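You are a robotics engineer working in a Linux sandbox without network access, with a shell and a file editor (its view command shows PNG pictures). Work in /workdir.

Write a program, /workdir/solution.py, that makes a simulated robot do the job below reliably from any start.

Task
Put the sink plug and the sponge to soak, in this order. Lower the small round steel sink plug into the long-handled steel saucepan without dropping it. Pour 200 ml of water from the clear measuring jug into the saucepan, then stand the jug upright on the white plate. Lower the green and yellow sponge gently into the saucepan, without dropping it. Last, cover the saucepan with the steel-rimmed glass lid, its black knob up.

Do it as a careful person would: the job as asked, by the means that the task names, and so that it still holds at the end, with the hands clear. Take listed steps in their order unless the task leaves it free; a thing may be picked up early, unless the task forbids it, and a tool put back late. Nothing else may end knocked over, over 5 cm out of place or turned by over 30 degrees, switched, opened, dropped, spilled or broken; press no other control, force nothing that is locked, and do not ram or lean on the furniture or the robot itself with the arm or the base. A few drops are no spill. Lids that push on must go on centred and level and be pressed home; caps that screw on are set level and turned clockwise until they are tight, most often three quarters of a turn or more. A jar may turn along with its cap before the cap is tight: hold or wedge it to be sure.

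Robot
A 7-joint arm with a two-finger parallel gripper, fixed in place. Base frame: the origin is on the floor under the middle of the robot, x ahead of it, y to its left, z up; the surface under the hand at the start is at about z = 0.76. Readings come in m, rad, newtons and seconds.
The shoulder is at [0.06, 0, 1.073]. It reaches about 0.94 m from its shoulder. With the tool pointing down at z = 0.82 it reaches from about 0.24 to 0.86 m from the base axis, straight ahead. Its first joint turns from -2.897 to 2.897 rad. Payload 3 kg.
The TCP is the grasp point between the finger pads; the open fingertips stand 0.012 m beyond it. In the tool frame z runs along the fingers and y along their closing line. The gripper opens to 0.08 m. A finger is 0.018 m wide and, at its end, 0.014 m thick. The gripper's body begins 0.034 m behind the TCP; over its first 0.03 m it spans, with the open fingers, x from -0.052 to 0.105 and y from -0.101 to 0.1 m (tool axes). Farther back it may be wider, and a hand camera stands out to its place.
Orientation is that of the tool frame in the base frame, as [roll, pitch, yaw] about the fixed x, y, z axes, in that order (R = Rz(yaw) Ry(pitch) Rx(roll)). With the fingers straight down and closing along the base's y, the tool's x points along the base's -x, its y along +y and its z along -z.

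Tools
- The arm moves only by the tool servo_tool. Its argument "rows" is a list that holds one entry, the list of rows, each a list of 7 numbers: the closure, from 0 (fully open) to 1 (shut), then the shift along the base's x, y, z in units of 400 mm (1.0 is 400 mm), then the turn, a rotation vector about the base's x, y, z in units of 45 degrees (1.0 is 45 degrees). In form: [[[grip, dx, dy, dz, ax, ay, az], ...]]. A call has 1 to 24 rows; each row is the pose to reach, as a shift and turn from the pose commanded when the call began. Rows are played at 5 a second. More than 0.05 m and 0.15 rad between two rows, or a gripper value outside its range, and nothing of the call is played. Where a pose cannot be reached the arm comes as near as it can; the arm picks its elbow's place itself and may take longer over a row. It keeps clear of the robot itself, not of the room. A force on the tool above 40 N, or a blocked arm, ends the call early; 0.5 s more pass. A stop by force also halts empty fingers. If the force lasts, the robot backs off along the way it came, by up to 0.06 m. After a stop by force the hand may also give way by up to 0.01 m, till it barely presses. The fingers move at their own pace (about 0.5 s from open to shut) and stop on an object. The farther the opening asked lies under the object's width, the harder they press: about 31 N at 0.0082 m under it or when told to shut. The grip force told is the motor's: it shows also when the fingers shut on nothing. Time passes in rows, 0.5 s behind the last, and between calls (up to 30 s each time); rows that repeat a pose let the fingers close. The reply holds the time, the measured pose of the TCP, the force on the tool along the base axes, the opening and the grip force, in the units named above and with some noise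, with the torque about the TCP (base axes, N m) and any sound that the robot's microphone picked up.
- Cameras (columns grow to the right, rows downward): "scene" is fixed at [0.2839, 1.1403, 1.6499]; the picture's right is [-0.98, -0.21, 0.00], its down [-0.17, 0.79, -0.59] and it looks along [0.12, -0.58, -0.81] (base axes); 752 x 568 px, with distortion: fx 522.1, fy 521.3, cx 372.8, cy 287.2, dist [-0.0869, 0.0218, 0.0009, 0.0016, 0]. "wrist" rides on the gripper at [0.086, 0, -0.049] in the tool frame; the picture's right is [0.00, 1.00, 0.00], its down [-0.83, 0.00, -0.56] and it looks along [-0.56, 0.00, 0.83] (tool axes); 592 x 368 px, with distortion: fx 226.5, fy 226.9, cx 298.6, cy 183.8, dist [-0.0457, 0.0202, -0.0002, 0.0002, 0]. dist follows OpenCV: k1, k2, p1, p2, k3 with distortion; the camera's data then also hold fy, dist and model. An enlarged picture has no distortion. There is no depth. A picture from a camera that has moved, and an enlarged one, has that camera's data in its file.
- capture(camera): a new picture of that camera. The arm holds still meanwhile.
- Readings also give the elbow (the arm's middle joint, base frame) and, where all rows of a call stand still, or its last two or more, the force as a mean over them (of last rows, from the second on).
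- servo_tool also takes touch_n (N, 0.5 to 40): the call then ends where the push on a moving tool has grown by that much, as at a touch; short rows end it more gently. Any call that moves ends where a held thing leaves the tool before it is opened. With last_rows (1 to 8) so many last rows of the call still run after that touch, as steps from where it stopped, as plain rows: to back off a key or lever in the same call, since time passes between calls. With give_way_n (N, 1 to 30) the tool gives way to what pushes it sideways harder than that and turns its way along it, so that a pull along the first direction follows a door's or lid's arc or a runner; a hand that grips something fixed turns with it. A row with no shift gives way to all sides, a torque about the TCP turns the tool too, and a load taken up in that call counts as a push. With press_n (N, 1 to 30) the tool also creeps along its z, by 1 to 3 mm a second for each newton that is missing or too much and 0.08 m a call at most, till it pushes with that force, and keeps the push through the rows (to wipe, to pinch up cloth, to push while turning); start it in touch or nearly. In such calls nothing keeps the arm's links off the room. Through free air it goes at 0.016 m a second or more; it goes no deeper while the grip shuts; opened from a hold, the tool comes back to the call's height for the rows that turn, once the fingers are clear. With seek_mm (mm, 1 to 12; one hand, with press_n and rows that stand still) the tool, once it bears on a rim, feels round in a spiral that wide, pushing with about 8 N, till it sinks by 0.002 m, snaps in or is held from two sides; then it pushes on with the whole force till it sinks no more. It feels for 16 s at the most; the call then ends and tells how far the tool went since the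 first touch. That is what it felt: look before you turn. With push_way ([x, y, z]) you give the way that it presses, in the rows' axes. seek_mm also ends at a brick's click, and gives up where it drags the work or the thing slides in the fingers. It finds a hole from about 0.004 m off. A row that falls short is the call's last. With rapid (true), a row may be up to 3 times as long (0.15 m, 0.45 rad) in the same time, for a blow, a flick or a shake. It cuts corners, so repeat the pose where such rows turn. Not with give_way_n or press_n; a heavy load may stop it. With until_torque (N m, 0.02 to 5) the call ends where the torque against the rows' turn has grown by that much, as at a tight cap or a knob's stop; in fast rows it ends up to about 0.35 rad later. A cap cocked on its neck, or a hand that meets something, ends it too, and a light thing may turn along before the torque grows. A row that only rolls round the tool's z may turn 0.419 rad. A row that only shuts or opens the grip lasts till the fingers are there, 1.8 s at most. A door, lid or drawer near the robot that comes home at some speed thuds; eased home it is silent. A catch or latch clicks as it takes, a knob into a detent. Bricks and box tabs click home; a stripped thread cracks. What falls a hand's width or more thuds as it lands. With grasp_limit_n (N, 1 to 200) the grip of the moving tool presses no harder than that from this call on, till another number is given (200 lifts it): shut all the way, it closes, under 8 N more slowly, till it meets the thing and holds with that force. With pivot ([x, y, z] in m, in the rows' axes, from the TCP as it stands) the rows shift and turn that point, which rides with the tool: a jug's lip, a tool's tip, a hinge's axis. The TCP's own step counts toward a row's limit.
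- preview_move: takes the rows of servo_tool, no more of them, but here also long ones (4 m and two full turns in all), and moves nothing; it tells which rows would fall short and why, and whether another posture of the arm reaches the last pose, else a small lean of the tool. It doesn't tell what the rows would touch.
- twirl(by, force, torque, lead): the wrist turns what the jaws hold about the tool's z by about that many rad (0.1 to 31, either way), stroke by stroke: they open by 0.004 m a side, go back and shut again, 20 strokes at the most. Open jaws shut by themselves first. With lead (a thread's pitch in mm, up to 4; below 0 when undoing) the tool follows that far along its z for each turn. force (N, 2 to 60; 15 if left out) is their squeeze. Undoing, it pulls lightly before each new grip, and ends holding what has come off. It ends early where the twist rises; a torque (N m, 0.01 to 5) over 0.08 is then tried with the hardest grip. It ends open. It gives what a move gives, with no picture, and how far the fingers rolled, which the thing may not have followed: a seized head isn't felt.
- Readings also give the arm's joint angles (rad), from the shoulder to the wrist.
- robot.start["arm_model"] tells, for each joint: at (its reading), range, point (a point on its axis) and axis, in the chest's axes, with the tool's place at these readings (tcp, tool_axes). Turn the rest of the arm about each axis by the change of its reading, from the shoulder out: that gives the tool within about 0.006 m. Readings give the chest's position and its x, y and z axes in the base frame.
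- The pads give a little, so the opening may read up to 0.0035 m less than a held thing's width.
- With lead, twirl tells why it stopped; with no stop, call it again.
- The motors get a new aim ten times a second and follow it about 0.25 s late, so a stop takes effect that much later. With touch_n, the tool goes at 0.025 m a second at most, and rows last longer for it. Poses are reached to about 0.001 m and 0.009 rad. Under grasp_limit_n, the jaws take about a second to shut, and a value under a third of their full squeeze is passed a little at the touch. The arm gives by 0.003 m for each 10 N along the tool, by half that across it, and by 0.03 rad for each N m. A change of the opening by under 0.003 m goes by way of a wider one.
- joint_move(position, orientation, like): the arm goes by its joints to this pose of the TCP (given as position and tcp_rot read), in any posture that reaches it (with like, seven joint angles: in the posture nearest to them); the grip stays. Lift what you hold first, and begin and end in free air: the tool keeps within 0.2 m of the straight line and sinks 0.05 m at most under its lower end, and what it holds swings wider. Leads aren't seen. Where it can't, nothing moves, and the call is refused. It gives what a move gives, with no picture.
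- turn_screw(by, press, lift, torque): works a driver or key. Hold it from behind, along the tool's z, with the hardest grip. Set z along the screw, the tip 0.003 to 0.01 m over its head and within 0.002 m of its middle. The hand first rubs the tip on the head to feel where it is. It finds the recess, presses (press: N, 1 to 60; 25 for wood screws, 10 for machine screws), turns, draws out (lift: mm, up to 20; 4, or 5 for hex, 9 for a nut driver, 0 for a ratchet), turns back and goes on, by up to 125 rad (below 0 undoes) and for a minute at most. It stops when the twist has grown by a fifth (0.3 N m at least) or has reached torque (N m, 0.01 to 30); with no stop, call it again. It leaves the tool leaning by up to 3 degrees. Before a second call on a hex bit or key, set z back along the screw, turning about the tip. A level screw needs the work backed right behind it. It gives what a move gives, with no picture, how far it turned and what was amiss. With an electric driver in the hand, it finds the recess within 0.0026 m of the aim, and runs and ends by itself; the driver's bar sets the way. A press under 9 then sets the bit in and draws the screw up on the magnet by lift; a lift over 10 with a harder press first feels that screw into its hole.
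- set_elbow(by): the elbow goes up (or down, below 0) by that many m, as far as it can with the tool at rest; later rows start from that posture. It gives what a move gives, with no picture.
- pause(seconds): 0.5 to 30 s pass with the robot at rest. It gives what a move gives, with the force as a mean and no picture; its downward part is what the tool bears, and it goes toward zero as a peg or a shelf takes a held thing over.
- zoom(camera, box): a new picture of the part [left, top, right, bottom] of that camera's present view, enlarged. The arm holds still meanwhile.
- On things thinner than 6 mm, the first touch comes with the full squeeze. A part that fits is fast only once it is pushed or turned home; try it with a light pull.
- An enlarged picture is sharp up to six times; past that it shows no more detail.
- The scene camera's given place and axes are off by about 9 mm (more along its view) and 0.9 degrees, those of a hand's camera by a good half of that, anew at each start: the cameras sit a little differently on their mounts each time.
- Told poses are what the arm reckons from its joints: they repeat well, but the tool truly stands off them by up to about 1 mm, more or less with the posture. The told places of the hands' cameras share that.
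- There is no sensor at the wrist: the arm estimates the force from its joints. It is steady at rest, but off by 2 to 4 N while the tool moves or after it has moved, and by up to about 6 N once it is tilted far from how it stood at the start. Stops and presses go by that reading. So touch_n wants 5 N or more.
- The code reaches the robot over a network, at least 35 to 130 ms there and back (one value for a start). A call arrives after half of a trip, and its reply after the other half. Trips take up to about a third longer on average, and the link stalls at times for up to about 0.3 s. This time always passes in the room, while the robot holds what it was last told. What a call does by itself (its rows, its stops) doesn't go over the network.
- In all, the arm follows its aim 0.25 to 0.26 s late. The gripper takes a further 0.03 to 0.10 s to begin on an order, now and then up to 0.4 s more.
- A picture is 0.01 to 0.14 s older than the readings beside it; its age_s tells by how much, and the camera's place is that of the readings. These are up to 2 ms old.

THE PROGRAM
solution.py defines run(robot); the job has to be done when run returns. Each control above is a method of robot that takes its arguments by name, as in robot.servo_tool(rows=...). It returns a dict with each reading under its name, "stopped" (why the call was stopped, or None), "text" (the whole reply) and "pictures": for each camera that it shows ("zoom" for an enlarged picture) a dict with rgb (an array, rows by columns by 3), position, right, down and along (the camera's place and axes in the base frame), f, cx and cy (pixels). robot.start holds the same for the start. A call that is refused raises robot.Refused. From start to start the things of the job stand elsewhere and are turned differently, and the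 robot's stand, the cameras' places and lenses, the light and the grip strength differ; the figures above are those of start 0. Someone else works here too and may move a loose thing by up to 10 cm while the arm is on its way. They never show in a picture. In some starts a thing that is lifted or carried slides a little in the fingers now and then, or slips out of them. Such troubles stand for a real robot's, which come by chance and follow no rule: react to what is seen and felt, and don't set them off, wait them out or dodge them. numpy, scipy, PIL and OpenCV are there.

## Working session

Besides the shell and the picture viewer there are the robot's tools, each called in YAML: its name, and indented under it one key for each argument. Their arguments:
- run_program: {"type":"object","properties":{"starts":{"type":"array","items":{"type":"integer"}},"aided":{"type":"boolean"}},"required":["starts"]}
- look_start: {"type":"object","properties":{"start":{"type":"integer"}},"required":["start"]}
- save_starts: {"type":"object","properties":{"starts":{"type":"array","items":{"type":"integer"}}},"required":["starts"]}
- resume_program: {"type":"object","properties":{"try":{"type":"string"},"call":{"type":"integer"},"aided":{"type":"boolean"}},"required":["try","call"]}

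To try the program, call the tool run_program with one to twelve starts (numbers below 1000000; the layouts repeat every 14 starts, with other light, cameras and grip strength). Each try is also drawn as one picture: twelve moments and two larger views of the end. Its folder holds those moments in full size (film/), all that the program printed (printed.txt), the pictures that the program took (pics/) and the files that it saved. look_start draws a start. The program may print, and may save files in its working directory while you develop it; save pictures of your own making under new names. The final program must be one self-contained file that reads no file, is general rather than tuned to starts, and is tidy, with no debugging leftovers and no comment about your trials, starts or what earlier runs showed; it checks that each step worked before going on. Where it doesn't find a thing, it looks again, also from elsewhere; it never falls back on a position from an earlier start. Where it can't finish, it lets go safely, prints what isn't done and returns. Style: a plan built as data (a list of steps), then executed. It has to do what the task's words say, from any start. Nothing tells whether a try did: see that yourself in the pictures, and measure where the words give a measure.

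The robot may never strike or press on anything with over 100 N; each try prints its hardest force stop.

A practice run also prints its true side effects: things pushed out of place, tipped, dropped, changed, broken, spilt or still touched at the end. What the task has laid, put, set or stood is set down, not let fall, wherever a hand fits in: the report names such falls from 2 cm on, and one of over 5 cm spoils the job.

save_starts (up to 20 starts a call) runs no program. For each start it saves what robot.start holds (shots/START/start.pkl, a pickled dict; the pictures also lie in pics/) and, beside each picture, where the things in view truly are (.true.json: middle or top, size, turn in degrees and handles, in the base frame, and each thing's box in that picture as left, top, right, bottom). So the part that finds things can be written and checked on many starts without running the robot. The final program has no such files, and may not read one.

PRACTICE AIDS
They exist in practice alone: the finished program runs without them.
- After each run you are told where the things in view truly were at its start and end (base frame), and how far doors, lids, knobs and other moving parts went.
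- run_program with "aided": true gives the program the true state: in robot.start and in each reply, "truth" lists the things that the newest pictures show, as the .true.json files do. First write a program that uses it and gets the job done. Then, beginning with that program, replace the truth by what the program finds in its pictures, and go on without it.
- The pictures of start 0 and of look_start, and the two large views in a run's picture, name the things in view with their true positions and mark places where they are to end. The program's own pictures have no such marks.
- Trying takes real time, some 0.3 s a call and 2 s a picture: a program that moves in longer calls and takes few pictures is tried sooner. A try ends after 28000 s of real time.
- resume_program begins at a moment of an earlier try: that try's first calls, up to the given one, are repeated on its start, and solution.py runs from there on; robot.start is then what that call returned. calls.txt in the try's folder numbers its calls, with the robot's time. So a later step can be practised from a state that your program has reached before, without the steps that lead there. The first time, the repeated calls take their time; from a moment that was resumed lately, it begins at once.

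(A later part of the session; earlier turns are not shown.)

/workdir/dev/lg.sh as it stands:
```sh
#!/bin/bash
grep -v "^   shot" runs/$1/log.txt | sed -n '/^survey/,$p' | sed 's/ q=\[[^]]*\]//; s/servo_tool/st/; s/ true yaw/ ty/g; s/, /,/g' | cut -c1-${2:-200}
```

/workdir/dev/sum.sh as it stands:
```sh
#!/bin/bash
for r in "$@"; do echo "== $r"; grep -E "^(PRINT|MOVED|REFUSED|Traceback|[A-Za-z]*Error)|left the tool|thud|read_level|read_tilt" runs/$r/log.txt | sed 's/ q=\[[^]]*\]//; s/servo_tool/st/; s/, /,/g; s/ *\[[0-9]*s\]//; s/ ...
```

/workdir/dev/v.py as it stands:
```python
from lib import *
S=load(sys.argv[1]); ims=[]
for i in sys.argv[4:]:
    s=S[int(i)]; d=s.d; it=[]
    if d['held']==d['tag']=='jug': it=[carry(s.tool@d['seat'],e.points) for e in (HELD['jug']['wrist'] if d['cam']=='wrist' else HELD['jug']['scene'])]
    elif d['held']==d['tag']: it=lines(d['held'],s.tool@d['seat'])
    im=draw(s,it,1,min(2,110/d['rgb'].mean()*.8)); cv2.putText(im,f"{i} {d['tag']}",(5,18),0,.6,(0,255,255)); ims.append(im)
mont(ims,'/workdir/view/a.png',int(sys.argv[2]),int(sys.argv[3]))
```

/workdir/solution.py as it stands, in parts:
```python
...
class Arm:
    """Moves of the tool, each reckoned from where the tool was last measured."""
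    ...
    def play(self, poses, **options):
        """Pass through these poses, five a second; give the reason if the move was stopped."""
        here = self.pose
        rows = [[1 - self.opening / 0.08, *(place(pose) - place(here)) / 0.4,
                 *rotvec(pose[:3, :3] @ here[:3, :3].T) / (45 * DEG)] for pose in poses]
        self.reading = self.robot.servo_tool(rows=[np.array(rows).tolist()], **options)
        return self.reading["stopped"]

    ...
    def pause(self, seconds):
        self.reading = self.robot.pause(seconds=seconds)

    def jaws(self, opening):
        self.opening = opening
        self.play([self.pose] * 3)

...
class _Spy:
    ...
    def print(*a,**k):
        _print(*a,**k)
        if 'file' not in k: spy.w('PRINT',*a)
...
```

```bash
cd /workdir && dev/lg.sh 016_start20 190 | sed -n '/STEP lower the sponge/,$p' | head -40; echo; dev/lg.sh 016_start29 230 | head -42
```

```text
STEP lower the sponge into the saucepan [797s]
choose (.,.) -> 9 cost 0.74 twist 102 [797s]
  #80 joint_move n= t=132.8 p=[0.0239,0.4667,1.0004] rot=[-3.14,-0.391,0.29] F=[2.8,-1.0,0.2] w=0.0548 0.1 
   search sponge [43,44] 0.05 <[0.0517,0.4754,0.76] yaw 16.1 tilt 0.0> q=0.89 err [0.7,-0.6,0.0] ty None tilt None
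  #83 st n=7 t=135.2 p=[0.0251,0.468,0.829] rot=[3.14,-0.378,0.277] F=[4.5,-0.7,0.3] w=0.0799 0.0 
   search sponge [45,46] 0.15 <[0.0519,0.4757,0.76] yaw 16.2 tilt 0.0> q=0.88 err [0.9,-0.3,0.0] ty None tilt None
  #86 st n=3 t=137.8 p=[0.0253,0.4678,0.7886] rot=[3.14,-0.378,0.279] F=[2.0,-1.2,0.7] w=0.0799 0.1 
  #87 st n=3 t=139.3 p=[0.0247,0.4678,0.7892] rot=[3.14,-0.378,0.279] F=[3.3,-1.3,0.5] w=0.0512 3.6 stopped in row 2: the held thing left the tool; the commanded pose is now the measured one
  #88 st n=11 t=140.3 p=[0.0244,0.4678,0.7903] rot=[3.141,-0.378,0.277] F=[2.5,-0.9,0.8] w=0.0515 2.7 stopped in row 2: the held thing left the tool; the commanded pose is now the measured o
PRINT Setback in 'lower the sponge into the saucepan': stopped in row 2: the held thing left the tool; the commanded pose is now the measured one.
  #89 st n=3 t=141.1 p=[0.0243,0.4677,0.7906] rot=[3.141,-0.378,0.279] F=[1.8,-0.3,0.4] w=0.0515 2.8 stopped in row 2: the held thing left the tool; the commanded pose is now the measured on
  #90 st n=11 t=142.0 p=[0.0245,0.4677,0.7915] rot=[3.141,-0.378,0.279] F=[1.4,0.0,0.4] w=0.0515 3.0 stopped in row 2: the held thing left the tool; the commanded pose is now the measured on
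PRINT Setback in 'lower the sponge into the saucepan': stopped in row 2: the held thing left the tool; the commanded pose is now the measured one.
  #91 st n=3 t=142.8 p=[0.0244,0.4677,0.7918] rot=[3.14,-0.378,0.279] F=[1.9,0.2,-0.1] w=0.0515 2.6 stopped in row 2: the held thing left the tool; the commanded pose is now the measured one
  #92 st n=11 t=143.7 p=[0.0244,0.4678,0.792] rot=[3.14,-0.378,0.279] F=[0.9,0.7,-0.5] w=0.0515 3.6 stopped in row 1: the held thing left the tool; the commanded pose is now the measured one
PRINT Setback in 'lower the sponge into the saucepan': stopped in row 1: the held thing left the tool; the commanded pose is now the measured one.
  #93 st n=3 t=144.6 p=[0.0242,0.4677,0.792] rot=[3.14,-0.377,0.279] F=[1.2,0.4,-0.2] w=0.0515 2.7 stopped in row 2: the held thing left the tool; the commanded pose is now the measured one
  #94 st n=11 t=145.5 p=[0.0242,0.4679,0.7924] rot=[3.141,-0.377,0.277] F=[2.2,0.1,0.5] w=0.0515 2.6 stopped in row 2: the held thing left the tool; the commanded pose is now the measured on
PRINT Setback in 'lower the sponge into the saucepan': stopped in row 2: the held thing left the tool; the commanded pose is now the measured one.
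  #95 st n=3 t=146.3 p=[0.0241,0.4679,0.7924] rot=[3.141,-0.377,0.277] F=[2.2,-0.2,0.4] w=0.0498 7.7 stopped in row 2: the held thing left the tool; the commanded pose is now the measured on
  #96 st n=11 t=147.3 p=[0.024,0.4679,0.7942] rot=[-3.14,-0.377,0.278] F=[2.7,0.3,-0.6] w=0.0515 2.6 stopped in row 2: the held thing left the tool; the commanded pose is now the measured on
PRINT Setback in 'lower the sponge into the saucepan': stopped in row 2: the held thing left the tool; the commanded pose is now the measured one.
  #97 st n=3 t=149.0 p=[0.024,0.4679,0.7941] rot=[-3.14,-0.377,0.278] F=[2.7,-0.5,0.0] w=0.0512 2.9 
  #98 st n=11 t=149.9 p=[0.024,0.468,0.7947] rot=[-3.14,-0.377,0.278] F=[1.8,0.0,0.9] w=0.0521 2.4 stopped in row 2: the held thing left the tool; the commanded pose is now the measured one
PRINT Setback in 'lower the sponge into the saucepan': stopped in row 2: the held thing left the tool; the commanded pose is now the measured one.
  #99 st n=3 t=150.8 p=[0.0241,0.468,0.7946] rot=[-3.14,-0.377,0.278] F=[1.7,-1.0,0.2] w=0.0521 2.3 stopped in row 2: the held thing left the tool; the commanded pose is now the measured one
  #100 st n=11 t=154.3 p=[0.0239,0.4679,0.954] rot=[-3.138,-0.377,0.281] F=[1.9,0.3,0.6] w=0.0475 3.6 
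choose (.,.) -> 5 cost 0.77 twist 75 [891s]
  #101 st n=15 t=158.6 p=[0.3945,0.6134,1.0005] rot=[3.136,0.0,-0.766] F=[1.1,0.1,-1.2] w=0.0512 2.3 
   SEAT sponge [-2.4,0.3,1.8] tilt None mine 21.7
   SEAT sponge [-1.7,-0.4,1.8] tilt None mine 21.7
   search saucepan [47,48] 0.05 <[0.4001,0.5987,0.76] yaw 0.1 tilt 0.0> q=0.94 err [0.1,-1.1,-0.5] ty 0.0 tilt 0
  #104 st n=14 t=163.0 p=[0.3951,0.6149,0.8404] rot=[3.138,0.002,-0.751] F=[1.4,0.5,-0.1] w=0.0459 4.4 
  #105 st n=9 t=164.0 p=[0.3951,0.6148,0.8404] rot=[3.138,0.002,-0.751] F=[0.6,0.2,-0.4] w=0.0512 3.3 stopped in row 2: the held thing left the tool; the commanded pose is now the measured o
PRINT Setback in 'lower the sponge into the saucepan': stopped in row 2: the held thing left the tool; the commanded pose is now the measured one.
  #106 st n=3 t=164.9 p=[0.3952,0.6148,0.8404] rot=[3.138,0.002,-0.751] F=[0.7,0.1,-0.9] w=0.0465 4.5 stopped in row 2: the held thing left the tool; the commanded pose is now the measured o
  #107 st n=9 t=165.9 p=[0.3951,0.6146,0.8443] rot=[3.138,0.0,-0.751] F=[1.0,-1.2,-0.6] w=0.0521 2.7 stopped in row 3: the held thing left the tool; the commanded pose is now the measured on
PRINT Setback in 'lower the sponge into the saucepan': stopped in row 3: the held thing left the tool; the commanded pose is now the measured one.
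  #108 st n=3 t=166.8 p=[0.3954,0.6149,0.8437] rot=[3.136,0.0,-0.751] F=[1.7,-1.0,-0.7] w=0.0479 3.6 stopped in row 2: the held thing left the tool; the commanded pose is now the measured on
  #109 st n=8 t=167.7 p=[0.3952,0.6146,0.8452] rot=[3.134,-0.002,-0.75] F=[2.3,-1.3,0.8] w=0.0521 2.9 stopped in row 2: the held thing left the tool; the commanded pose is now the measured o

survey () -> None {'wrist': [-3.0,0.2,-4.9,-1.1,8.4,-14.5],'scene': [-1.9,5.5,-11.3,3.0,-5.8,0.5]}saucepan err [-0.2,0.7,-0.5] ty 0.0 tilt 0 plate err [-0.5,0.8,0.0] ty -76.0 tilt 0 lid err [-0.8,1.1,0.0] ty 88.0 tilt 0 plug err [
STEP lower the plug into the saucepan [52s]
choose (.,.) -> 102 cost 0.00 twist 97 [52s]
  #7 joint_move n= t=35.9 p=[0.2588,0.3937,0.9999] rot=[-3.141,-0.002,-0.346] F=[0.1,-0.2,-1.1] w=0.08 0.0 
   search plug [5,6] 0.05 <[0.2589,0.3933,0.76] yaw 0.0 tilt 0.0> q=0.97 err [-0.1,0.3,0.5] ty -33.0 tilt 0
  #10 st n=7 t=38.1 p=[0.2585,0.3936,0.8261] rot=[3.14,-0.002,-0.347] F=[0.9,0.8,0.3] w=0.0441 0.0 
   search plug [7,8] 0.15 <[0.2591,0.3931,0.76] yaw 0.0 tilt 0.0> q=0.90 err [0.1,0.1,0.5] ty -33.0 tilt 0
  #13 st n=3 t=40.5 p=[0.2592,0.3929,0.7858] rot=[3.14,-0.002,-0.356] F=[2.3,1.5,-0.8] w=0.0441 0.2 
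  #14 st n=3 t=41.8 p=[0.2591,0.3929,0.7858] rot=[3.141,0.007,-0.354] F=[1.9,1.6,0.2] w=0.0197 36.8 
  #15 st n=11 t=44.6 p=[0.2592,0.3934,0.9516] rot=[3.14,-0.002,-0.347] F=[2.1,2.1,-1.3] w=0.0197 36.7 
choose (.,.) -> 33 cost 0.19 twist 84 [73s]
  #16 st n=10 t=47.1 p=[0.3327,0.6209,0.9543] rot=[2.871,-0.054,-0.508] F=[1.1,-0.7,-2.5] w=0.0197 37.2 
   SEAT plug [-0.8,0.1,0.4] tilt 16 mine 15.9
   SEAT plug [-0.8,0.1,0.4] tilt 16 mine 15.9
   search saucepan [9,10] 0.05 None q=0.29 
   search saucepan [9] 0.05 None q=0.27 
   search saucepan [10] 0.05 None q=0.31 
  #19 st n=4 t=49.1 p=[0.3325,0.6214,1.0007] rot=[2.864,-0.054,-0.506] F=[-0.6,0.9,-2.1] w=0.0197 37.4 
  #20 st n=10 t=51.7 p=[0.2798,0.5025,1.0609] rot=[2.864,-0.054,-0.506] F=[-0.9,2.0,-3.0] w=0.0197 36.5 
   SEAT plug [-0.5,0.7,0.2] tilt 16 mine 16.2
   SEAT plug [-0.5,0.7,0.2] tilt 16 mine 16.2
   search saucepan [11,12] 0.0 <[0.3498,0.6505,0.76] yaw 0.2 tilt 0.0> q=0.87 err [-0.2,0.8,-0.5] ty 0.0 tilt 0
PRINT Setback in 'lower the plug into the saucepan': the saucepan is not where the hand went.
  #23 st n=3 t=53.1 p=[0.2797,0.5025,1.0606] rot=[2.864,-0.054,-0.506] F=[-1.0,1.8,-3.4] w=0.0197 37.2 
choose (.,.) -> 33 cost 0.17 twist 84 [86s]
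  #24 st n=7 t=55.3 p=[0.3328,0.6208,0.9548] rot=[2.866,-0.045,-0.515] F=[-0.1,1.9,-1.2] w=0.0197 36.9 
   SEAT plug [-0.7,0.1,-0.1] tilt 16 mine 16.0
   SEAT plug [-0.7,0.1,-0.1] tilt 16 mine 16.0
   search saucepan [13,14] 0.05 None q=0.29 
   search saucepan [13] 0.05 None q=0.26 
   search saucepan [14] 0.05 None q=0.31 
  #27 st n=4 t=57.2 p=[0.3328,0.6208,1.0] rot=[2.868,-0.045,-0.515] F=[-0.6,1.8,-2.2] w=0.0197 37.2 
  #28 st n=10 t=59.8 p=[0.28,0.5025,1.0604] rot=[2.862,-0.045,-0.515] F=[1.7,0.6,-2.2] w=0.0197 36.7 
   SEAT plug [0.3,0.1,0.6] tilt 16 mine 16.3
   SEAT plug [-0.6,0.6,0.7] tilt 16 mine 16.3
   search saucepan [15,16] 0.0 <[0.3498,0.6504,0.76] yaw 0.2 tilt 0.0> q=0.87 err [-0.2,0.7,-0.5] ty 0.0 tilt 0
PRINT Setback in 'lower the plug into the saucepan': the saucepan is not where the hand went.
  #31 st n=3 t=61.2 p=[0.28,0.5027,1.0602] rot=[2.862,-0.047,-0.515] F=[0.6,1.5,-2.3] w=0.0197 36.8 
choose (.,.) -> 33 cost 0.17 twist 84 [99s]
  #32 st n=7 t=63.2 p=[0.3329,0.6209,0.9552] rot=[2.866,-0.056,-0.506] F=[-0.1,1.0,-0.6] w=0.0197 37.0 
   SEAT plug [-1.0,0.2,0.3] tilt 16 mine 16.2
   SEAT plug [-1.0,0.2,0.3] tilt 16 mine 16.2
```

```bash
cd /workdir && for r in 20 21 22 23 24 25 26 27 28 30 31; do echo "== $r"; grep -E "SEAT" runs/016_start$r/log.txt | awk '{k=$2; gsub(/ /,"",$0); sub(/SEAT[a-z]*/,"",$0); if(k!=p){printf "\n %s ",k; p=k; l=""}; if($0!=l) printf "%s ",$0; l=$0}' | sed 's/tilt/t/g; s/mine/m/g'| cut -c1-420; echo; done
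```

```text
== 20

 plug [-1.5,-0.9,-0.6]t16m16.4 
 jug [-0.4,-1.9,0.7]t1m0.2 [0.6,-1.9,0.5]t1m0.2 [-0.2,-0.4,1.1]t0m0.6 [-0.7,-0.2,0.2]t54m54.1 [-1.0,-0.4,-0.1]t54m54.4 [-0.8,-0.5,0.2]t68m68.3 [-0.9,-0.4,0.3]t68m68.0 [-1.2,-0.1,0.3]t72m72.1 [-1.3,-0.2,0.3]t72m72.2 [-1.1,-0.1,-0.1]t73m73.2 [-1.0,-0.0,-0.0]t73m73.2 [-1.2,-0.7,0.5]t0m0.1 [-1.1,-0.1,-0.0]t1m0.3 
 sponge [-2.4,0.3,1.8]tNonem21.7 [-1.7,-0.4,1.8]tNonem21.7 

== 21

 plug [-0.4,0.8,0.2]t16m16.0 [0.5,0.3,0.2]t16m16.0 
 jug [-0.7,0.2,0.8]t1m0.5 [-0.0,0.2,0.5]t1m0.5 [0.2,0.2,1.5]t1m0.5 [0.2,-0.4,0.6]t55m53.4 [-0.5,0.1,-0.0]t55m53.4 [-1.7,0.3,-0.8]t55m54.6 [-1.7,0.3,-0.8]t54m54.6 [-2.0,0.2,-1.1]t68m68.0 [-1.5,0.0,-0.8]t68m67.6 [-0.8,0.1,-0.3]t72m72.2 [-0.8,0.2,-0.3]t72m72.2 [-1.8,0.8,-0.5]t72m72.6 [-1.6,0.8,-0.3]t72m72.3 [-1.0,0.3,0.0]t1m0.3 [-0.3,0.6,0.5]t0m0.1 
 sponge [-1.4,-0.2,2.6]tNonem22.3 
 lid [0.7,0.9,-0.3]t0m0.3 

== 22

 plug [2.1,-0.6,-0.3]t16m15.8 
 jug [2.0,0.5,0.8]t2m0.5 [3.0,0.5,0.7]t2m0.5 [3.3,-0.1,0.9]t2m0.3 [2.4,-0.5,1.6]t55m53.6 [1.4,0.0,1.0]t55m54.4 [0.1,-0.6,1.2]t69m68.4 [0.2,-0.8,1.7]t69m67.7 [0.4,-0.2,0.8]t73m72.3 [0.5,-0.1,0.9]t73m72.2 [-0.6,0.0,1.3]t74m73.0 [-0.2,-0.1,1.5]t74m72.7 [2.0,0.2,0.5]t2m0.3 [2.2,-0.3,0.1]t0m0.5 
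 sponge [-0.8,-1.5,1.3]tNonem22.4 
 lid [-0.6,-1.2,-0.2]t0m0.0 [0.1,-1.9,-0.3]t0m0.0 

== 23

 plug [0.1,0.0,0.3]t16m16.0 
 jug [2.2,1.1,0.5]t1m0.3 [2.2,1.1,0.5]t0m0.3 [0.1,-0.7,0.1]t1m0.1 [-0.1,-1.0,-0.1]t53m53.3 [1.7,-0.6,-0.1]t53m53.1 [0.3,-0.5,-0.2]t68m68.4 [0.2,-0.4,-0.3]t68m68.5 [0.3,-0.4,-0.2]t71m72.0 [0.6,-0.1,-0.1]t71m71.7 [0.3,-0.1,-0.3]t72m72.2 [0.2,-0.2,-0.3]t72m72.3 [0.3,-0.5,-0.5]t0m0.1 [0.8,-0.8,0.1]t0m0.4 
 sponge [-1.2,0.5,1.6]tNonem21.6 
 lid [-0.3,-0.7,-0.2]t0m0.2 

== 24

 plug [-1.0,-0.0,-0.3]t16m16.3 
 jug [1.6,-0.4,0.7]t2m1.1 [-0.7,-0.6,0.5]t0m0.5 [-1.2,-0.8,0.8]t54m53.5 [-0.6,-0.8,0.0]t54m53.5 [-0.9,-0.5,-0.3]t54m53.9 [-1.4,-0.3,-0.7]t68m68.2 [-0.9,-0.4,-0.4]t68m67.7 [-2.0,0.1,-0.5]t72m72.6 [-1.5,0.1,-0.2]t72m72.2 [-1.4,0.4,-0.1]t73m72.7 [-0.2,0.5,0.3]t0m0.2 [-0.2,-0.4,0.7]t0m0.2 [-0.1,0.5,0.7]t1m0.2 
 sponge [1.9,-0.4,1.1]tNonem21.8 [1.7,0.6,2.1]tNonem21.8 
 lid [0.1,-0.1,0.2]t0m0.4 

== 25

 plug [-1.2,0.6,-0.4]t16m15.9 
 jug [3.1,-0.7,2.6]t4m0.5 [-0.8,-0.0,0.1]t0m0.4 [-1.3,0.5,0.6]t53m53.5 [0.0,1.0,0.5]t53m53.6 [0.1,0.3,0.1]t68m68.4 [0.2,0.1,-0.0]t68m68.5 [0.4,0.9,-0.3]t72m72.7 [0.5,0.6,-0.3]t72m72.6 [-0.2,0.4,-0.2]t72m73.2 [0.0,0.5,-0.1]t72m73.1 [0.9,0.3,0.5]t0m0.2 [0.6,0.4,0.3]t0m0.1 
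 sponge [-0.1,1.2,2.3]tNonem22.1 [-0.1,1.2,1.3]tNonem22.1 
 lid [0.8,-0.6,-1.1]t0m0.3 [-0.0,-0.1,-0.8]t0m0.3 [0.8,-0.6,-1.1]t0m0.3 

== 26

 plug [-0.2,0.4,-0.5]t17m16.6 [-0.2,0.1,0.4]t17m16.6 
 jug [0.4,-0.6,0.2]t2m0.6 [2.2,0.6,1.1]t2m0.2 [1.2,0.1,1.2]t55m53.4 [0.4,-0.6,0.9]t55m54.0 [0.4,-0.5,0.2]t69m68.2 [-0.6,-0.8,0.2]t69m68.1 [-0.5,-0.8,1.0]t73m72.1 [0.1,-1.3,1.3]t73m71.4 [-0.6,-1.6,1.0]t74m72.9 [-1.4,-1.0,1.2]t74m72.6 [-0.4,-0.7,1.2]t2m0.4 [-1.1,-0.1,0.2]t0m0.1 
 sponge [-0.7,0.6,1.6]tNonem21.9 
 lid [0.3,0.5,-0.5]t0m0.2 [-0.1,-0.4,-0.4]t0m0.2 

== 27

 plug [-0.5,-0.1,-0.2]t16m16.0 
 jug [-0.2,-1.1,0.4]t1m0.1 [1.4,-1.7,0.7]t2m0.4 [0.8,-1.7,1.4]t55m53.6 [-1.0,-0.7,0.3]t55m55.2 [-0.4,-0.6,-0.1]t68m68.2 [-0.5,-0.5,0.2]t68m67.7 [-1.5,-0.1,-0.0]t72m72.2 [-1.2,-0.1,0.1]t72m72.1 [-0.4,-0.4,0.2]t75m75.6 [-0.5,-0.4,0.1]t75m75.7 [-0.5,-0.8,0.2]t0m0.4 [-0.9,-0.4,0.7]t0m0.3 
 sponge [-0.1,-0.3,0.5]tNonem22.0 
 lid [-1.2,-0.7,-0.4]t0m0.2 [-0.5,0.0,-0.4]t0m0.2 

== 28

 plug [-0.9,-0.1,-0.4]t16m16.1 
 jug [0.2,0.4,0.5]t1m0.4 [0.5,-1.3,-0.3]t0m0.2 [-0.3,-1.0,0.6]t54m53.4 [-0.8,-0.4,0.1]t54m53.4 [-0.0,0.8,-0.7]t54m55.3 [-0.1,0.5,-1.3]t66m68.4 [0.3,0.2,-1.0]t66m68.1 [0.3,0.5,-0.8]t71m73.0 [0.4,0.7,-0.7]t71m72.9 [0.4,0.7,-0.8]t71m72.9 [0.2,-0.1,-1.2]t71m72.8 [-0.1,0.0,-0.9]t72m73.3 [0.1,0.1,-0.8]t72m73.2 [0.5,-0.3,-0.9]t2m0.3 [-0.4,0.6,1.5]t2m0.2 
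 sponge [-0.2,0.9,2.2]tNonem21.6 
 lid [1.6,-0.9,-0.2]t0m0.2 [1.4,-0.9,-1.2]t0m0.2 

== 30

 plug [0.2,0.2,-0.7]t16m16.3 [0.2,-0.1,0.2]t16m16.3 
 jug [3.0,-0.1,1.4]t3m0.3 [0.4,-0.5,0.5]t1m0.2 [-0.6,0.3,-0.2]t54m53.2 [0.1,-0.2,0.4]t54m53.2 [-0.3,-0.0,0.3]t54m53.4 [-1.1,0.1,-0.5]t68m68.3 [-1.0,-0.0,-0.4]t68m68.3 [-1.0,-0.3,-0.4]t72m72.3 [-0.8,-0.1,-0.2]t72m72.1 [-0.4,-0.1,-0.5]t73m72.9 [-0.3,-0.4,-0.4]t73m72.8 [0.7,-0.4,0.3]t1m0.3 [0.5,0.6,0.9]t0m0.2 
 sponge [2.2,-0.4,0.9]tNonem21.7 
 lid [0.9,0.0,-1.3]t0m0.3 [0.3,-0.7,-1.0]t0m0.3 

== 31

 plug [-1.0,0.3,0.9]t16m16.2 
 jug [1.4,0.5,0.7]t2m0.1 [-0.4,-0.2,0.6]t0m0.3 [-0.4,-0.3,-0.4]t54m53.7 [-0.9,0.8,-0.6]t54m54.0 [-1.7,1.1,-0.5]t68m68.2 [-1.7,1.1,-0.5]t67m68.2 [-0.8,1.0,-0.1]t67m67.4 [-0.9,0.8,-0.3]t72m72.6 [-0.6,0.8,-0.1]t72m72.2 [-1.2,1.0,-0.2]t74m73.8 [-0.9,1.3,-0.2]t74m73.9 [0.6,0.4,1.5]t2m0.2 [-0.0,1.4,1.2]t0m0.2 [-0.3,0.4,0.2]t0m0.2 
 sponge [-0.4,0.3,1.4]tNonem21.7 
 lid [0.6,0.2,0.2]t0m0.2 [0.6,0.2,-0.8]t0m0.2 
```

```bash
cd /workdir && dev/sum.sh 016_start{21,22,23,24,25,26,27,28,30,31} | cut -c1-600; dev/lg.sh 016_start20 125 | sed -n '/#110 /,$p' | grep '#' | head -20; for r in 21 22 23 24 25 26 27 28 30 31; do dev/lg.sh 016_start$r 190 | sed -n '/STEP lower the sponge/,/STEP cover/p' | grep -o "w=[0-9.]* [0-9.]*" | tr '\n' ' '; grep -o "w=0.019[0-9]* [0-9.]*" runs/016_start$r/log.txt | head -1; done;  grep -o "w=0.019[0-9]* [0-9.]*" runs/016_start20/log.txt | head -1
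```

```text
== 016_start21
PRINT The jug holds about 302 ml.;1.180 67.6 deg 169 ml;1.250 71.6 deg 107 ml;1.261 72.3 deg 98 ml;PRINT Poured about 204 ml.;PRINT All steps are done.;
== 016_start22
PRINT The jug holds about 297 ml.;1.185 67.9 deg 164 ml;1.254 71.8 deg 104 ml;1.269 72.7 deg 93 ml;PRINT Poured about 204 ml.;PRINT All steps are done.;
== 016_start23
PRINT The jug holds about 302 ml.;1.195 68.5 deg 155 ml;1.251 71.7 deg 107 ml;1.258 72.1 deg 101 ml;PRINT Poured about 201 ml.;MOVED saucepan lid [0.815,-0.276,0.789] -41.0 -> [0.794,-0.215,0.789] -42.0 0;MOVED saucepan lid [0.794,-0.215,0.789] -42.0 -> [0.786,-0.192,0.789] -41.0 0;PRINT Setback in 'cover the saucepan with the lid': the lid is not where the hand went.;PRINT Setback in 'cover the saucepan with the lid': the lid is not where the hand went.;PRINT All steps are done.;
== 016_start24
PRINT The jug holds about 299 ml.;1.179 67.6 deg 170 ml;1.252 71.7 deg 106 ml;1.270 72.8 deg 92 ml;PRINT Poured about 207 ml.;PRINT All steps are done.;
== 016_start25
MOVED plug [0.412,0.291,0.773] -8.0 -> [0.372,0.327,0.773] -8.0 0;PRINT Setback in 'lower the plug into the saucepan': the plug is not where the hand went.;PRINT The jug holds about 300 ml.;1.186 68.0 deg 163 ml;1.250 71.6 deg 107 ml;1.263 72.4 deg 97 ml;PRINT Poured about 203 ml.;PRINT All steps are done.;
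== 016_start26
PRINT The jug holds about 300 ml.;PRINT Setback in 'pour 200 ml into the saucepan': the jug is not where the hand went.;1.186 68.0 deg 163 ml;1.236 70.8 deg 119 ml;1.256 71.9 deg 103 ml;PRINT Poured about 197 ml.;PRINT All steps are done.;
== 016_start27
PRINT The jug holds about 300 ml.;1.182 67.7 deg 167 ml;1.197 68.6 deg 153 ml;1.292 74.0 deg 76 ml;PRINT Poured about 224 ml.;PRINT All steps are done.;
== 016_start28
PRINT The jug holds about 302 ml.;1.170 67.1 deg 178 ml;1.251 71.7 deg 106 ml;1.249 71.6 deg 108 ml;1.256 72.0 deg 102 ml;PRINT Poured about 200 ml.;PRINT All steps are done.;
== 016_start30
PRINT The jug holds about 299 ml.;1.191 68.2 deg 159 ml;1.249 71.6 deg 108 ml;1.259 72.2 deg 100 ml;PRINT Poured about 199 ml.;PRINT All steps are done.;
== 016_start31
PRINT The jug holds about 297 ml.;1.176 67.4 deg 173 ml;1.242 71.1 deg 114 ml;1.275 73.1 deg 88 ml;PRINT Poured about 209 ml.;PRINT All steps are done.;
  #110 st n=3 t=168.6 p=[0.3954,0.6148,0.844] rot=[3.134,-0.002,-0.75] F=[0.2,-1.6,-0.5] w=0.0518 3.6 stopped in row 2: the h
  #111 st n=8 t=169.5 p=[0.3954,0.6148,0.8443] rot=[3.134,-0.002,-0.75] F=[1.8,-0.9,-0.2] w=0.0492 3.1 stopped in row 2: the 
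  #112 st n=3 t=170.4 p=[0.3954,0.6149,0.8442] rot=[3.134,-0.002,-0.75] F=[1.9,-0.8,-0.4] w=0.0521 2.7 stopped in row 2: the 
  #113 st n=8 t=171.2 p=[0.3952,0.6145,0.8435] rot=[3.133,-0.002,-0.75] F=[1.0,-0.7,-0.5] w=0.0492 3.1 stopped in row 2: the 
  #114 st n=3 t=172.2 p=[0.3951,0.615,0.8443] rot=[3.134,-0.002,-0.75] F=[1.9,-0.9,-0.8] w=0.0475 4.0 stopped in row 2: the h
  #115 st n=8 t=174.9 p=[0.3955,0.6143,0.9624] rot=[3.138,0.0,-0.751] F=[0.9,0.1,-2.0] w=0.0459 3.7 
  #116 st n=13 t=178.6 p=[0.2101,0.5415,0.9579] rot=[3.14,-0.187,-0.234] F=[-0.8,-1.5,-0.5] w=0.0505 7.7 
  #117 st n=13 t=179.6 p=[0.2082,0.5407,0.958] rot=[3.134,-0.192,-0.234] F=[0.8,-0.8,-1.4] w=0.0492 3.0 stopped in row 2: the
  #118 st n=3 t=180.5 p=[0.2082,0.5407,0.9579] rot=[3.134,-0.192,-0.234] F=[0.3,-1.5,-0.9] w=0.0521 2.8 stopped in row 2: the
  #119 st n=13 t=181.3 p=[0.2083,0.5409,0.9577] rot=[3.133,-0.19,-0.234] F=[1.3,-0.5,-1.0] w=0.0492 3.3 stopped in row 2: the
  #120 st n=3 t=182.3 p=[0.2084,0.541,0.9576] rot=[3.133,-0.19,-0.234] F=[1.7,-0.7,-0.7] w=0.0521 2.2 stopped in row 2: the h
  #121 st n=13 t=183.2 p=[0.2082,0.5405,0.9576] rot=[3.133,-0.19,-0.236] F=[1.3,-1.7,-0.2] w=0.0492 2.9 stopped in row 2: the
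  #122 st n=3 t=184.0 p=[0.2083,0.5406,0.9576] rot=[3.133,-0.19,-0.236] F=[1.5,-1.5,-0.5] w=0.0521 2.8 stopped in row 2: the 
  #123 st n=13 t=184.9 p=[0.2084,0.541,0.9574] rot=[3.133,-0.19,-0.236] F=[1.1,-2.0,0.4] w=0.0495 3.2 stopped in row 2: the h
  #124 st n=3 t=185.9 p=[0.2083,0.5402,0.9574] rot=[3.133,-0.19,-0.236] F=[0.5,-2.2,1.5] w=0.0521 2.7 stopped in row 2: the h
  #125 st n=13 t=186.7 p=[0.2084,0.5403,0.9573] rot=[3.133,-0.19,-0.236] F=[0.9,-1.9,0.5] w=0.0518 3.7 stopped in row 2: the 
  #126 st n=3 t=187.6 p=[0.2084,0.5402,0.9572] rot=[3.133,-0.19,-0.236] F=[0.5,-1.6,0.8] w=0.0515 2.6 stopped in row 2: the h
  #127 st n=13 t=188.4 p=[0.2085,0.5403,0.9571] rot=[3.133,-0.19,-0.236] F=[0.4,-1.4,-0.6] w=0.0515 2.6 stopped in row 2: the
  #128 st n=3 t=189.2 p=[0.2086,0.5402,0.9569] rot=[3.133,-0.19,-0.236] F=[0.7,-1.2,0.1] w=0.0512 2.5 stopped in row 2: the h
w=0.0548 0.1 w=0.0796 0.0 w=0.0796 0.1 w=0.0488 4.1 w=0.0488 3.3 w=0.0488 3.6 w=0.0488 4.1 w=0.0488 4.0 w=0.0716 0.1 w=0.0716 0.1 w=0.0548 0.0 w=0.0798 0.0 w=0.0798 0.1 w=0.049 3.5 w=0.049 3.9 w=0.049 4.1 w=0.049 3.5 w=0.049 3.9 w=0.049 3.1 w=0.0719 0.1 w=0.0719 0.0 w=0.0546 0.0 w=0.0796 0.0 w=0.0796 0.1 w=0.0491 4.0 w=0.0488 3.1 w=0.0488 3.6 w=0.0488 4.0 w=0.0488 3.8 w=0.0488 3.7 w=0.0718 0.1 w=0.0718 0.1 w=0.0199 32.5
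w=0.0548 0.1 w=0.0799 0.1 w=0.0799 0.1 w=0.0488 4.2 w=0.0488 3.8 w=0.0488 4.0 w=0.0488 3.6 w=0.0488 4.0 w=0.0719 0.1 w=0.0719 0.0 w=0.0198 35.3
w=0.0549 0.0 w=0.0798 0.0 w=0.0798 0.0 w=0.0497 4.3 w=0.0493 3.8 w=0.0493 3.6 w=0.0493 3.6 w=0.0493 3.7 w=0.0724 0.1 w=0.0724 0.0 w=0.0199 22.3
w=0.0548 0.0 w=0.0799 0.1 w=0.0799 0.1 w=0.0488 4.1 w=0.0485 4.0 w=0.0485 3.6 w=0.0485 3.7 w=0.0485 3.6 w=0.0716 0.0 w=0.0716 0.1 w=0.0191 39.8
w=0.0548 0.1 w=0.0796 0.0 w=0.0796 0.0 w=0.049 3.7 w=0.0488 3.2 w=0.0488 3.1 w=0.0488 3.9 w=0.0488 3.6 w=0.0718 0.0 w=0.0718 0.0 w=0.0199 30.8
w=0.0548 0.1 w=0.0796 0.0 w=0.0796 0.0 w=0.0488 3.8 w=0.0484 3.8 w=0.0484 3.3 w=0.0484 3.6 w=0.0484 4.0 w=0.0724 0.1 w=0.0724 0.0 w=0.0192 42.6
w=0.0547 0.1 w=0.0798 0.0 w=0.0798 0.2 w=0.0495 4.2 w=0.0492 3.9 w=0.0492 3.4 w=0.0492 4.1 w=0.0492 3.3 w=0.0492 4.3 w=0.0722 0.1 w=0.0722 0.0 w=0.0547 0.1 w=0.0797 0.1 w=0.0797 0.1 w=0.0495 4.0 w=0.0493 3.9 w=0.0493 3.8 w=0.0493 3.8 w=0.0493 3.6 w=0.0722 0.0 w=0.0722 0.2 w=0.0197 23.3
w=0.0195 35.2
```

```bash
cd /workdir && rm -f view/a.png && python dev/v.py 016_start29 2 760 9 10 11 12
```

```text
(no output)
```

View /workdir/view/a.png

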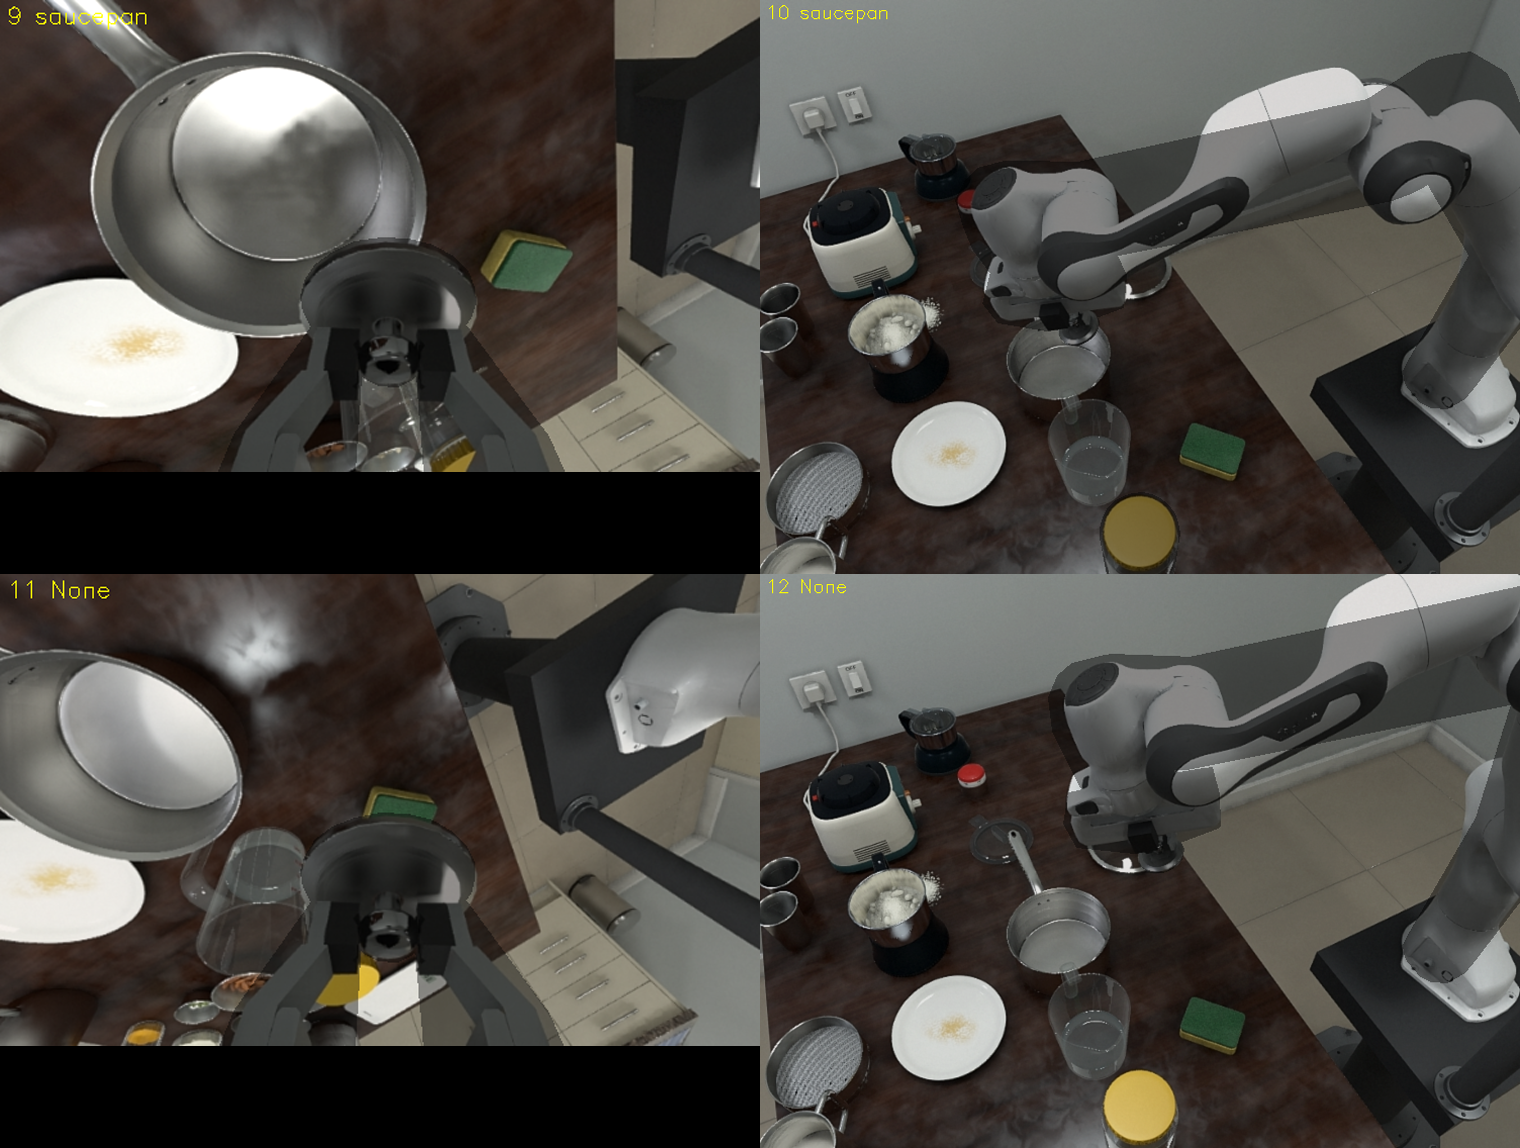

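```bash
cd /workdir && sed -n 84,90p runs/016_start20/calls.txt | cut -c1-200; grep -n "grasp_limit" dev/*.py | cut -c1-200; cat src/*.py > solution.py; cat >> solution.py <<'EOF'


def run(robot):
    arm=Arm(robot); home=arm.pose
    def show(tag):
        r=arm.reading; print(tag,r['t'],r['grip_width'],r['finger_force'],(r['stopped'] or '')[:16],end=' | ')
    def watch(n=6):
        for _ in range(n): arm.pause(0.5); show('p')
        for _ in range(3): arm.play([home]*5); show('s')
        print()
    arm.jaws(0.048); show('close'); print(arm.reading['text']); watch()
    arm.jaws(0.08); show('open')
    arm.jaws(0.044); show('close44'); watch()
    arm.jaws(0.08); show('open')
    arm.jaws(0.048); show('close48'); watch()
    arm.jaws(0.08); show('open')
    arm.opening=0; arm.play([home]*3,grasp_limit_n=4); show('limit4'); watch()
    arm.jaws(0.08); show('open')
    arm.opening=0; arm.play([home]*10,grasp_limit_n=4); show('limit4'); watch(2)
    arm.jaws(0.072); show('open'); watch(2)
EOF
```

```text
84 135.3 s capture
85 135.4 s capture
86 137.8 s servo_tool
87 139.3 s servo_tool
88 140.3 s servo_tool
89 141.1 s servo_tool
90 142.0 s servo_tool
dev/e3.py:42:            a.jaws(1,8,grasp_limit_n=lim); tell('lim%d'%lim,'measuring jug')
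dev/e3.py:44:        a.go(a.p-[0,0,.02],step=0.004); a.jaws(0.45,grasp_limit_n=200); a.go(a.p+[0,0,.12])
dev/e5.py:29:                a.jaws(1,5,grasp_limit_n=lim)
dev/e5.py:31:            a.go(a.p-[0,0,.015],step=0.005); a.jaws(0.45,2,grasp_limit_n=200); j=tell('free','measuring jug')
dev/e6.py:24:                a.go(jp+jR@gp,jR@gR,step=.02); a.jaws(1,3,grasp_limit_n=lim); tell('shut'); a.go(a.p+[0,0,.025],step=0.005); a.jaws(1,3)
dev/e6.py:26:                a.go(a.p-[0,0,.024],step=0.008); a.jaws(op,2,grasp_limit_n=200); j=tell('free')
```

resume_program:
  try: "016_start20"
  call: 86

```text
start 20: the program ran to its end; ended at 210 s after 56 calls; force stops 0; side effects: none; picture: runs/017_start20/film.png
truly, at the start (base frame, m): plug middle [0.232, 0.488, 0.773], turned -80.0 degrees; saucepan middle [0.483, 0.6, 0.809], turned 0.0 degrees; measuring jug middle [0.225, 0.62, 0.832], turned 0.0 degrees; side plate middle [0.284, 0.824, 0.77], turned -106.0 degrees; sponge middle [0.051, 0.476, 0.776]; saucepan lid middle [0.678, 0.395, 0.789], turned -93.0 degrees; storage jar lid middle [0.055, 0.615, 0.894], turned 12.0 degrees; storage jar middle [0.055, 0.615, 0.829], turned 12.0 degrees
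truly, at the end (base frame, m): plug middle [0.379, 0.562, 0.778], turned 1.0 degrees; saucepan middle [0.483, 0.6, 0.809], turned 0.0 degrees; measuring jug middle [0.284, 0.808, 0.839], turned -90.0 degrees; side plate middle [0.284, 0.824, 0.77], turned -106.0 degrees; sponge middle [0.052, 0.476, 0.776]; saucepan lid middle [0.678, 0.395, 0.789], turned -93.0 degrees; storage jar middle [0.055, 0.615, 0.829], turned 12.0 degrees; storage jar lid middle [0.055, 0.615, 0.894], turned 12.0 degrees; spoon middle [-0.055, 0.635, 0.769], turned 94.0 degrees; teaspoon middle [-0.12, 0.625, 0.767], turned 87.0 degrees; kitchen scale tare button middle [-0.245, 0.584, 0.779], slid to -0.0 (shut 0.0, open 0.002); cashew bowl middle [-0.09, 0.775, 0.78], turned 0.0 degrees; almond bowl middle [0.03, 0.815, 0.783], turned 0.0 degrees; kitchen scale middle [-0.3, 0.67, 0.769], turned 0.0 degrees; pistachio bowl middle [-0.07, 0.89, 0.777], turned 0.0 degrees
truly, parts that move: kitchen scale tare button slides from 0 (shut) to 2 (open) mm: -0 at the start, -0 to -0 on the way, -0 at the end
close 139.3 0.0512 3.6 stopped in row 2 | t: 139.3
position: [0.0245, 0.4677, 0.7893]
tcp_rot: [3.14, -0.378, 0.279]
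contact_force: [3.3, -1.3, 0.5]
mean force: [1.75, -1.14, 0.97]
ft_torque: [0.08, 0.13, 0.03]
grip_width: 0.0512
finger_force: 3.6
joint angles: [1.766, 0.375, -0.094, 2.428, -0.915, 0.433, -0.883]
elbow: [0.0301, 0.19, 1.337]
joints allow a turn about the tool's z of: [3.665, -2.793]
chest position: [0.0001, 0.0, 1.0731]
chest axes: [[1.0, 0.0, 0.0], [0.0, 1.0, 0.0], [0.0, 0.0, 1.0]]
stopped in row 2: the held thing left the tool; the commanded pose is now the measured one
p 140.4 0.0472 2.6  | p 141.5 0.0462 4.7  | p 142.6 0.0469 4.1  | p 143.7 0.0469 4.6  | p 144.8 0.0459 4.6  | p 145.9 0.0462 4.0  | s 146.9 0.0482 6.1 stopped in row 2 | s 147.8 0.0518 3.8 stopped in row 2 | s 148.7 0.0479 4.4 stopped in row 2 | 
open 149.9 0.0799 0.1  | close44 151.8 0.0455 3.9 stopped in row 3 | p 152.9 0.0422 4.9  | p 154.0 0.0422 5.1  | p 155.1 0.0416 4.8  | p 156.2 0.0479 3.6  | p 157.3 0.0479 3.4  | p 158.4 0.0482 3.5  | s 160.5 0.0422 4.8  | s 161.6 0.0479 3.9 stopped in row 3 | s 162.5 0.0482 3.5 stopped in row 2 | 
open 163.9 0.0799 0.0  | close48 166.0 0.0518 3.7 stopped in row 3 | p 167.1 0.0521 3.5  | p 168.2 0.0521 2.6  | p 169.3 0.0475 3.6  | p 170.4 0.0469 3.7  | p 171.6 0.0518 3.3  | p 172.7 0.0472 3.7  | s 174.8 0.0515 3.8  | s 175.7 0.0518 2.7 stopped in row 2 | s 176.5 0.0502 8.0 stopped in row 2 | 
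open 177.9 0.0799 0.1  | limit4 179.1 0.0657 0.1  | p 180.2 0.0561 2.7  | p 181.3 0.0558 2.6  | p 182.4 0.0558 2.9  | p 183.6 0.0558 2.6  | p 184.7 0.0558 2.4  | p 185.8 0.0558 2.4  | s 187.4 0.0561 2.7  | s 189.0 0.0561 3.0  | s 190.6 0.0561 2.7  | 
open 192.1 0.0799 0.0  | limit4 194.7 0.0568 3.2  | p 195.8 0.0568 2.8  | p 196.9 0.0568 2.7  | s 198.5 0.0568 2.8  | s 200.1 0.0568 2.6  | s 201.7 0.0568 2.3  | 
open 203.1 0.0719 0.1  | p 204.2 0.0719 0.0  | p 205.3 0.0719 0.1  | s 206.9 0.0719 0.1  | s 208.6 0.0719 0.0  | s 210.2 0.0719 0.0  |
```

```bash
cd /workdir && for r in 25 28; do dev/lg.sh 016_start$r 130 | sed -n '/STEP lower the sponge/,/STEP cover/p' | grep "#" | sed -n 3,4p; done; cat src/*.py > solution.py; cat >> solution.py <<'EOF'


def run(robot):
    arm=Arm(robot); home=arm.pose
    def show(tag):
        r=arm.reading; print(tag,r['t'],r['grip_width'],r['finger_force'],(r['stopped'] or '')[:16],end=' | ')
    for lim in (4,5,5,6,6,7,7.9,9):
        arm.opening=0; arm.play([home]*12,grasp_limit_n=lim); show(f'limit{lim}')
        for _ in range(2): arm.play([home]*5); show('s')
        arm.jaws(0.08); print()
EOF
```

```text
  #93 st n=3 t=134.0 p=[0.0481,0.3905,0.789] rot=[-3.138,-0.386,0.164] F=[-0.1,1.6,2.7] w=0.0798 0.0 
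  #94 st n=3 t=135.4 p=[0.048,0.3904,0.7893] rot=[-3.138,-0.386,0.164] F=[-1.0,1.8,4.3] w=0.0497 4.3 
  #94 st n=3 t=149.1 p=[0.4696,0.3804,0.7898] rot=[-3.136,-0.379,-2.843] F=[-1.1,0.6,0.1] w=0.0796 0.0 
  #95 st n=3 t=150.4 p=[0.4699,0.3804,0.79] rot=[-3.136,-0.377,-2.843] F=[-1.2,0.1,1.1] w=0.0488 3.8 
```

resume_program:
  try: "016_start20"
  call: 86

```text
start 20: the program ran to its end; ended at 203 s after 32 calls; force stops 0; side effects: none; picture: runs/018_start20/film.png
truly, at the start (base frame, m): plug middle [0.232, 0.488, 0.773], turned -80.0 degrees; saucepan middle [0.483, 0.6, 0.809], turned 0.0 degrees; measuring jug middle [0.225, 0.62, 0.832], turned 0.0 degrees; side plate middle [0.284, 0.824, 0.77], turned -106.0 degrees; sponge middle [0.051, 0.476, 0.776]; saucepan lid middle [0.678, 0.395, 0.789], turned -93.0 degrees; storage jar lid middle [0.055, 0.615, 0.894], turned 12.0 degrees; storage jar middle [0.055, 0.615, 0.829], turned 12.0 degrees
truly, at the end (base frame, m): plug middle [0.379, 0.562, 0.778], turned 1.0 degrees; saucepan middle [0.483, 0.6, 0.809], turned 0.0 degrees; measuring jug middle [0.284, 0.808, 0.839], turned -90.0 degrees; side plate middle [0.284, 0.824, 0.77], turned -106.0 degrees; sponge middle [0.054, 0.476, 0.776]; saucepan lid middle [0.678, 0.395, 0.789], turned -93.0 degrees; storage jar middle [0.055, 0.615, 0.829], turned 12.0 degrees; storage jar lid middle [0.055, 0.615, 0.894], turned 12.0 degrees; spoon middle [-0.055, 0.635, 0.769], turned 94.0 degrees; teaspoon middle [-0.12, 0.625, 0.767], turned 87.0 degrees; kitchen scale tare button middle [-0.245, 0.584, 0.779], slid to -0.0 (shut 0.0, open 0.002); cashew bowl middle [-0.09, 0.775, 0.78], turned 0.0 degrees; almond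 bowl middle [0.03, 0.815, 0.783], turned 0.0 degrees; kitchen scale middle [-0.3, 0.67, 0.769], turned 0.0 degrees; pistachio bowl middle [-0.07, 0.89, 0.777], turned 0.0 degrees
truly, parts that move: kitchen scale tare button slides from 0 (shut) to 2 (open) mm: -0 at the start, -0 to -0 on the way, -0 at the end
limit4 142.6 0.0561 2.5  | s 144.2 0.0561 3.0  | s 145.8 0.0561 2.3  | 
limit5 152.1 0.0518 3.7  | s 153.7 0.0518 3.8  | s 155.3 0.0518 2.9  | 
limit5 159.8 0.0525 3.4  | s 161.4 0.0525 3.6  | s 163.0 0.0525 2.7  | 
limit6 167.4 0.0498 4.2  | s 169.0 0.0495 3.1  | s 170.6 0.0495 3.7  | 
limit6 175.6 0.0462 4.8  | s 177.2 0.0462 4.2  | s 178.9 0.0462 4.6  | 
limit7 183.3 0.0479 4.1  | s 184.9 0.0452 4.8  | s 186.5 0.0452 5.1  | 
limit7.9 191.0 0.0462 4.4  | s 192.6 0.0446 5.3  | s 194.2 0.0446 4.5  | 
limit9 198.6 0.0465 2.9  | s 200.2 0.0413 5.4  | s 201.8 0.0413 5.1  |
```

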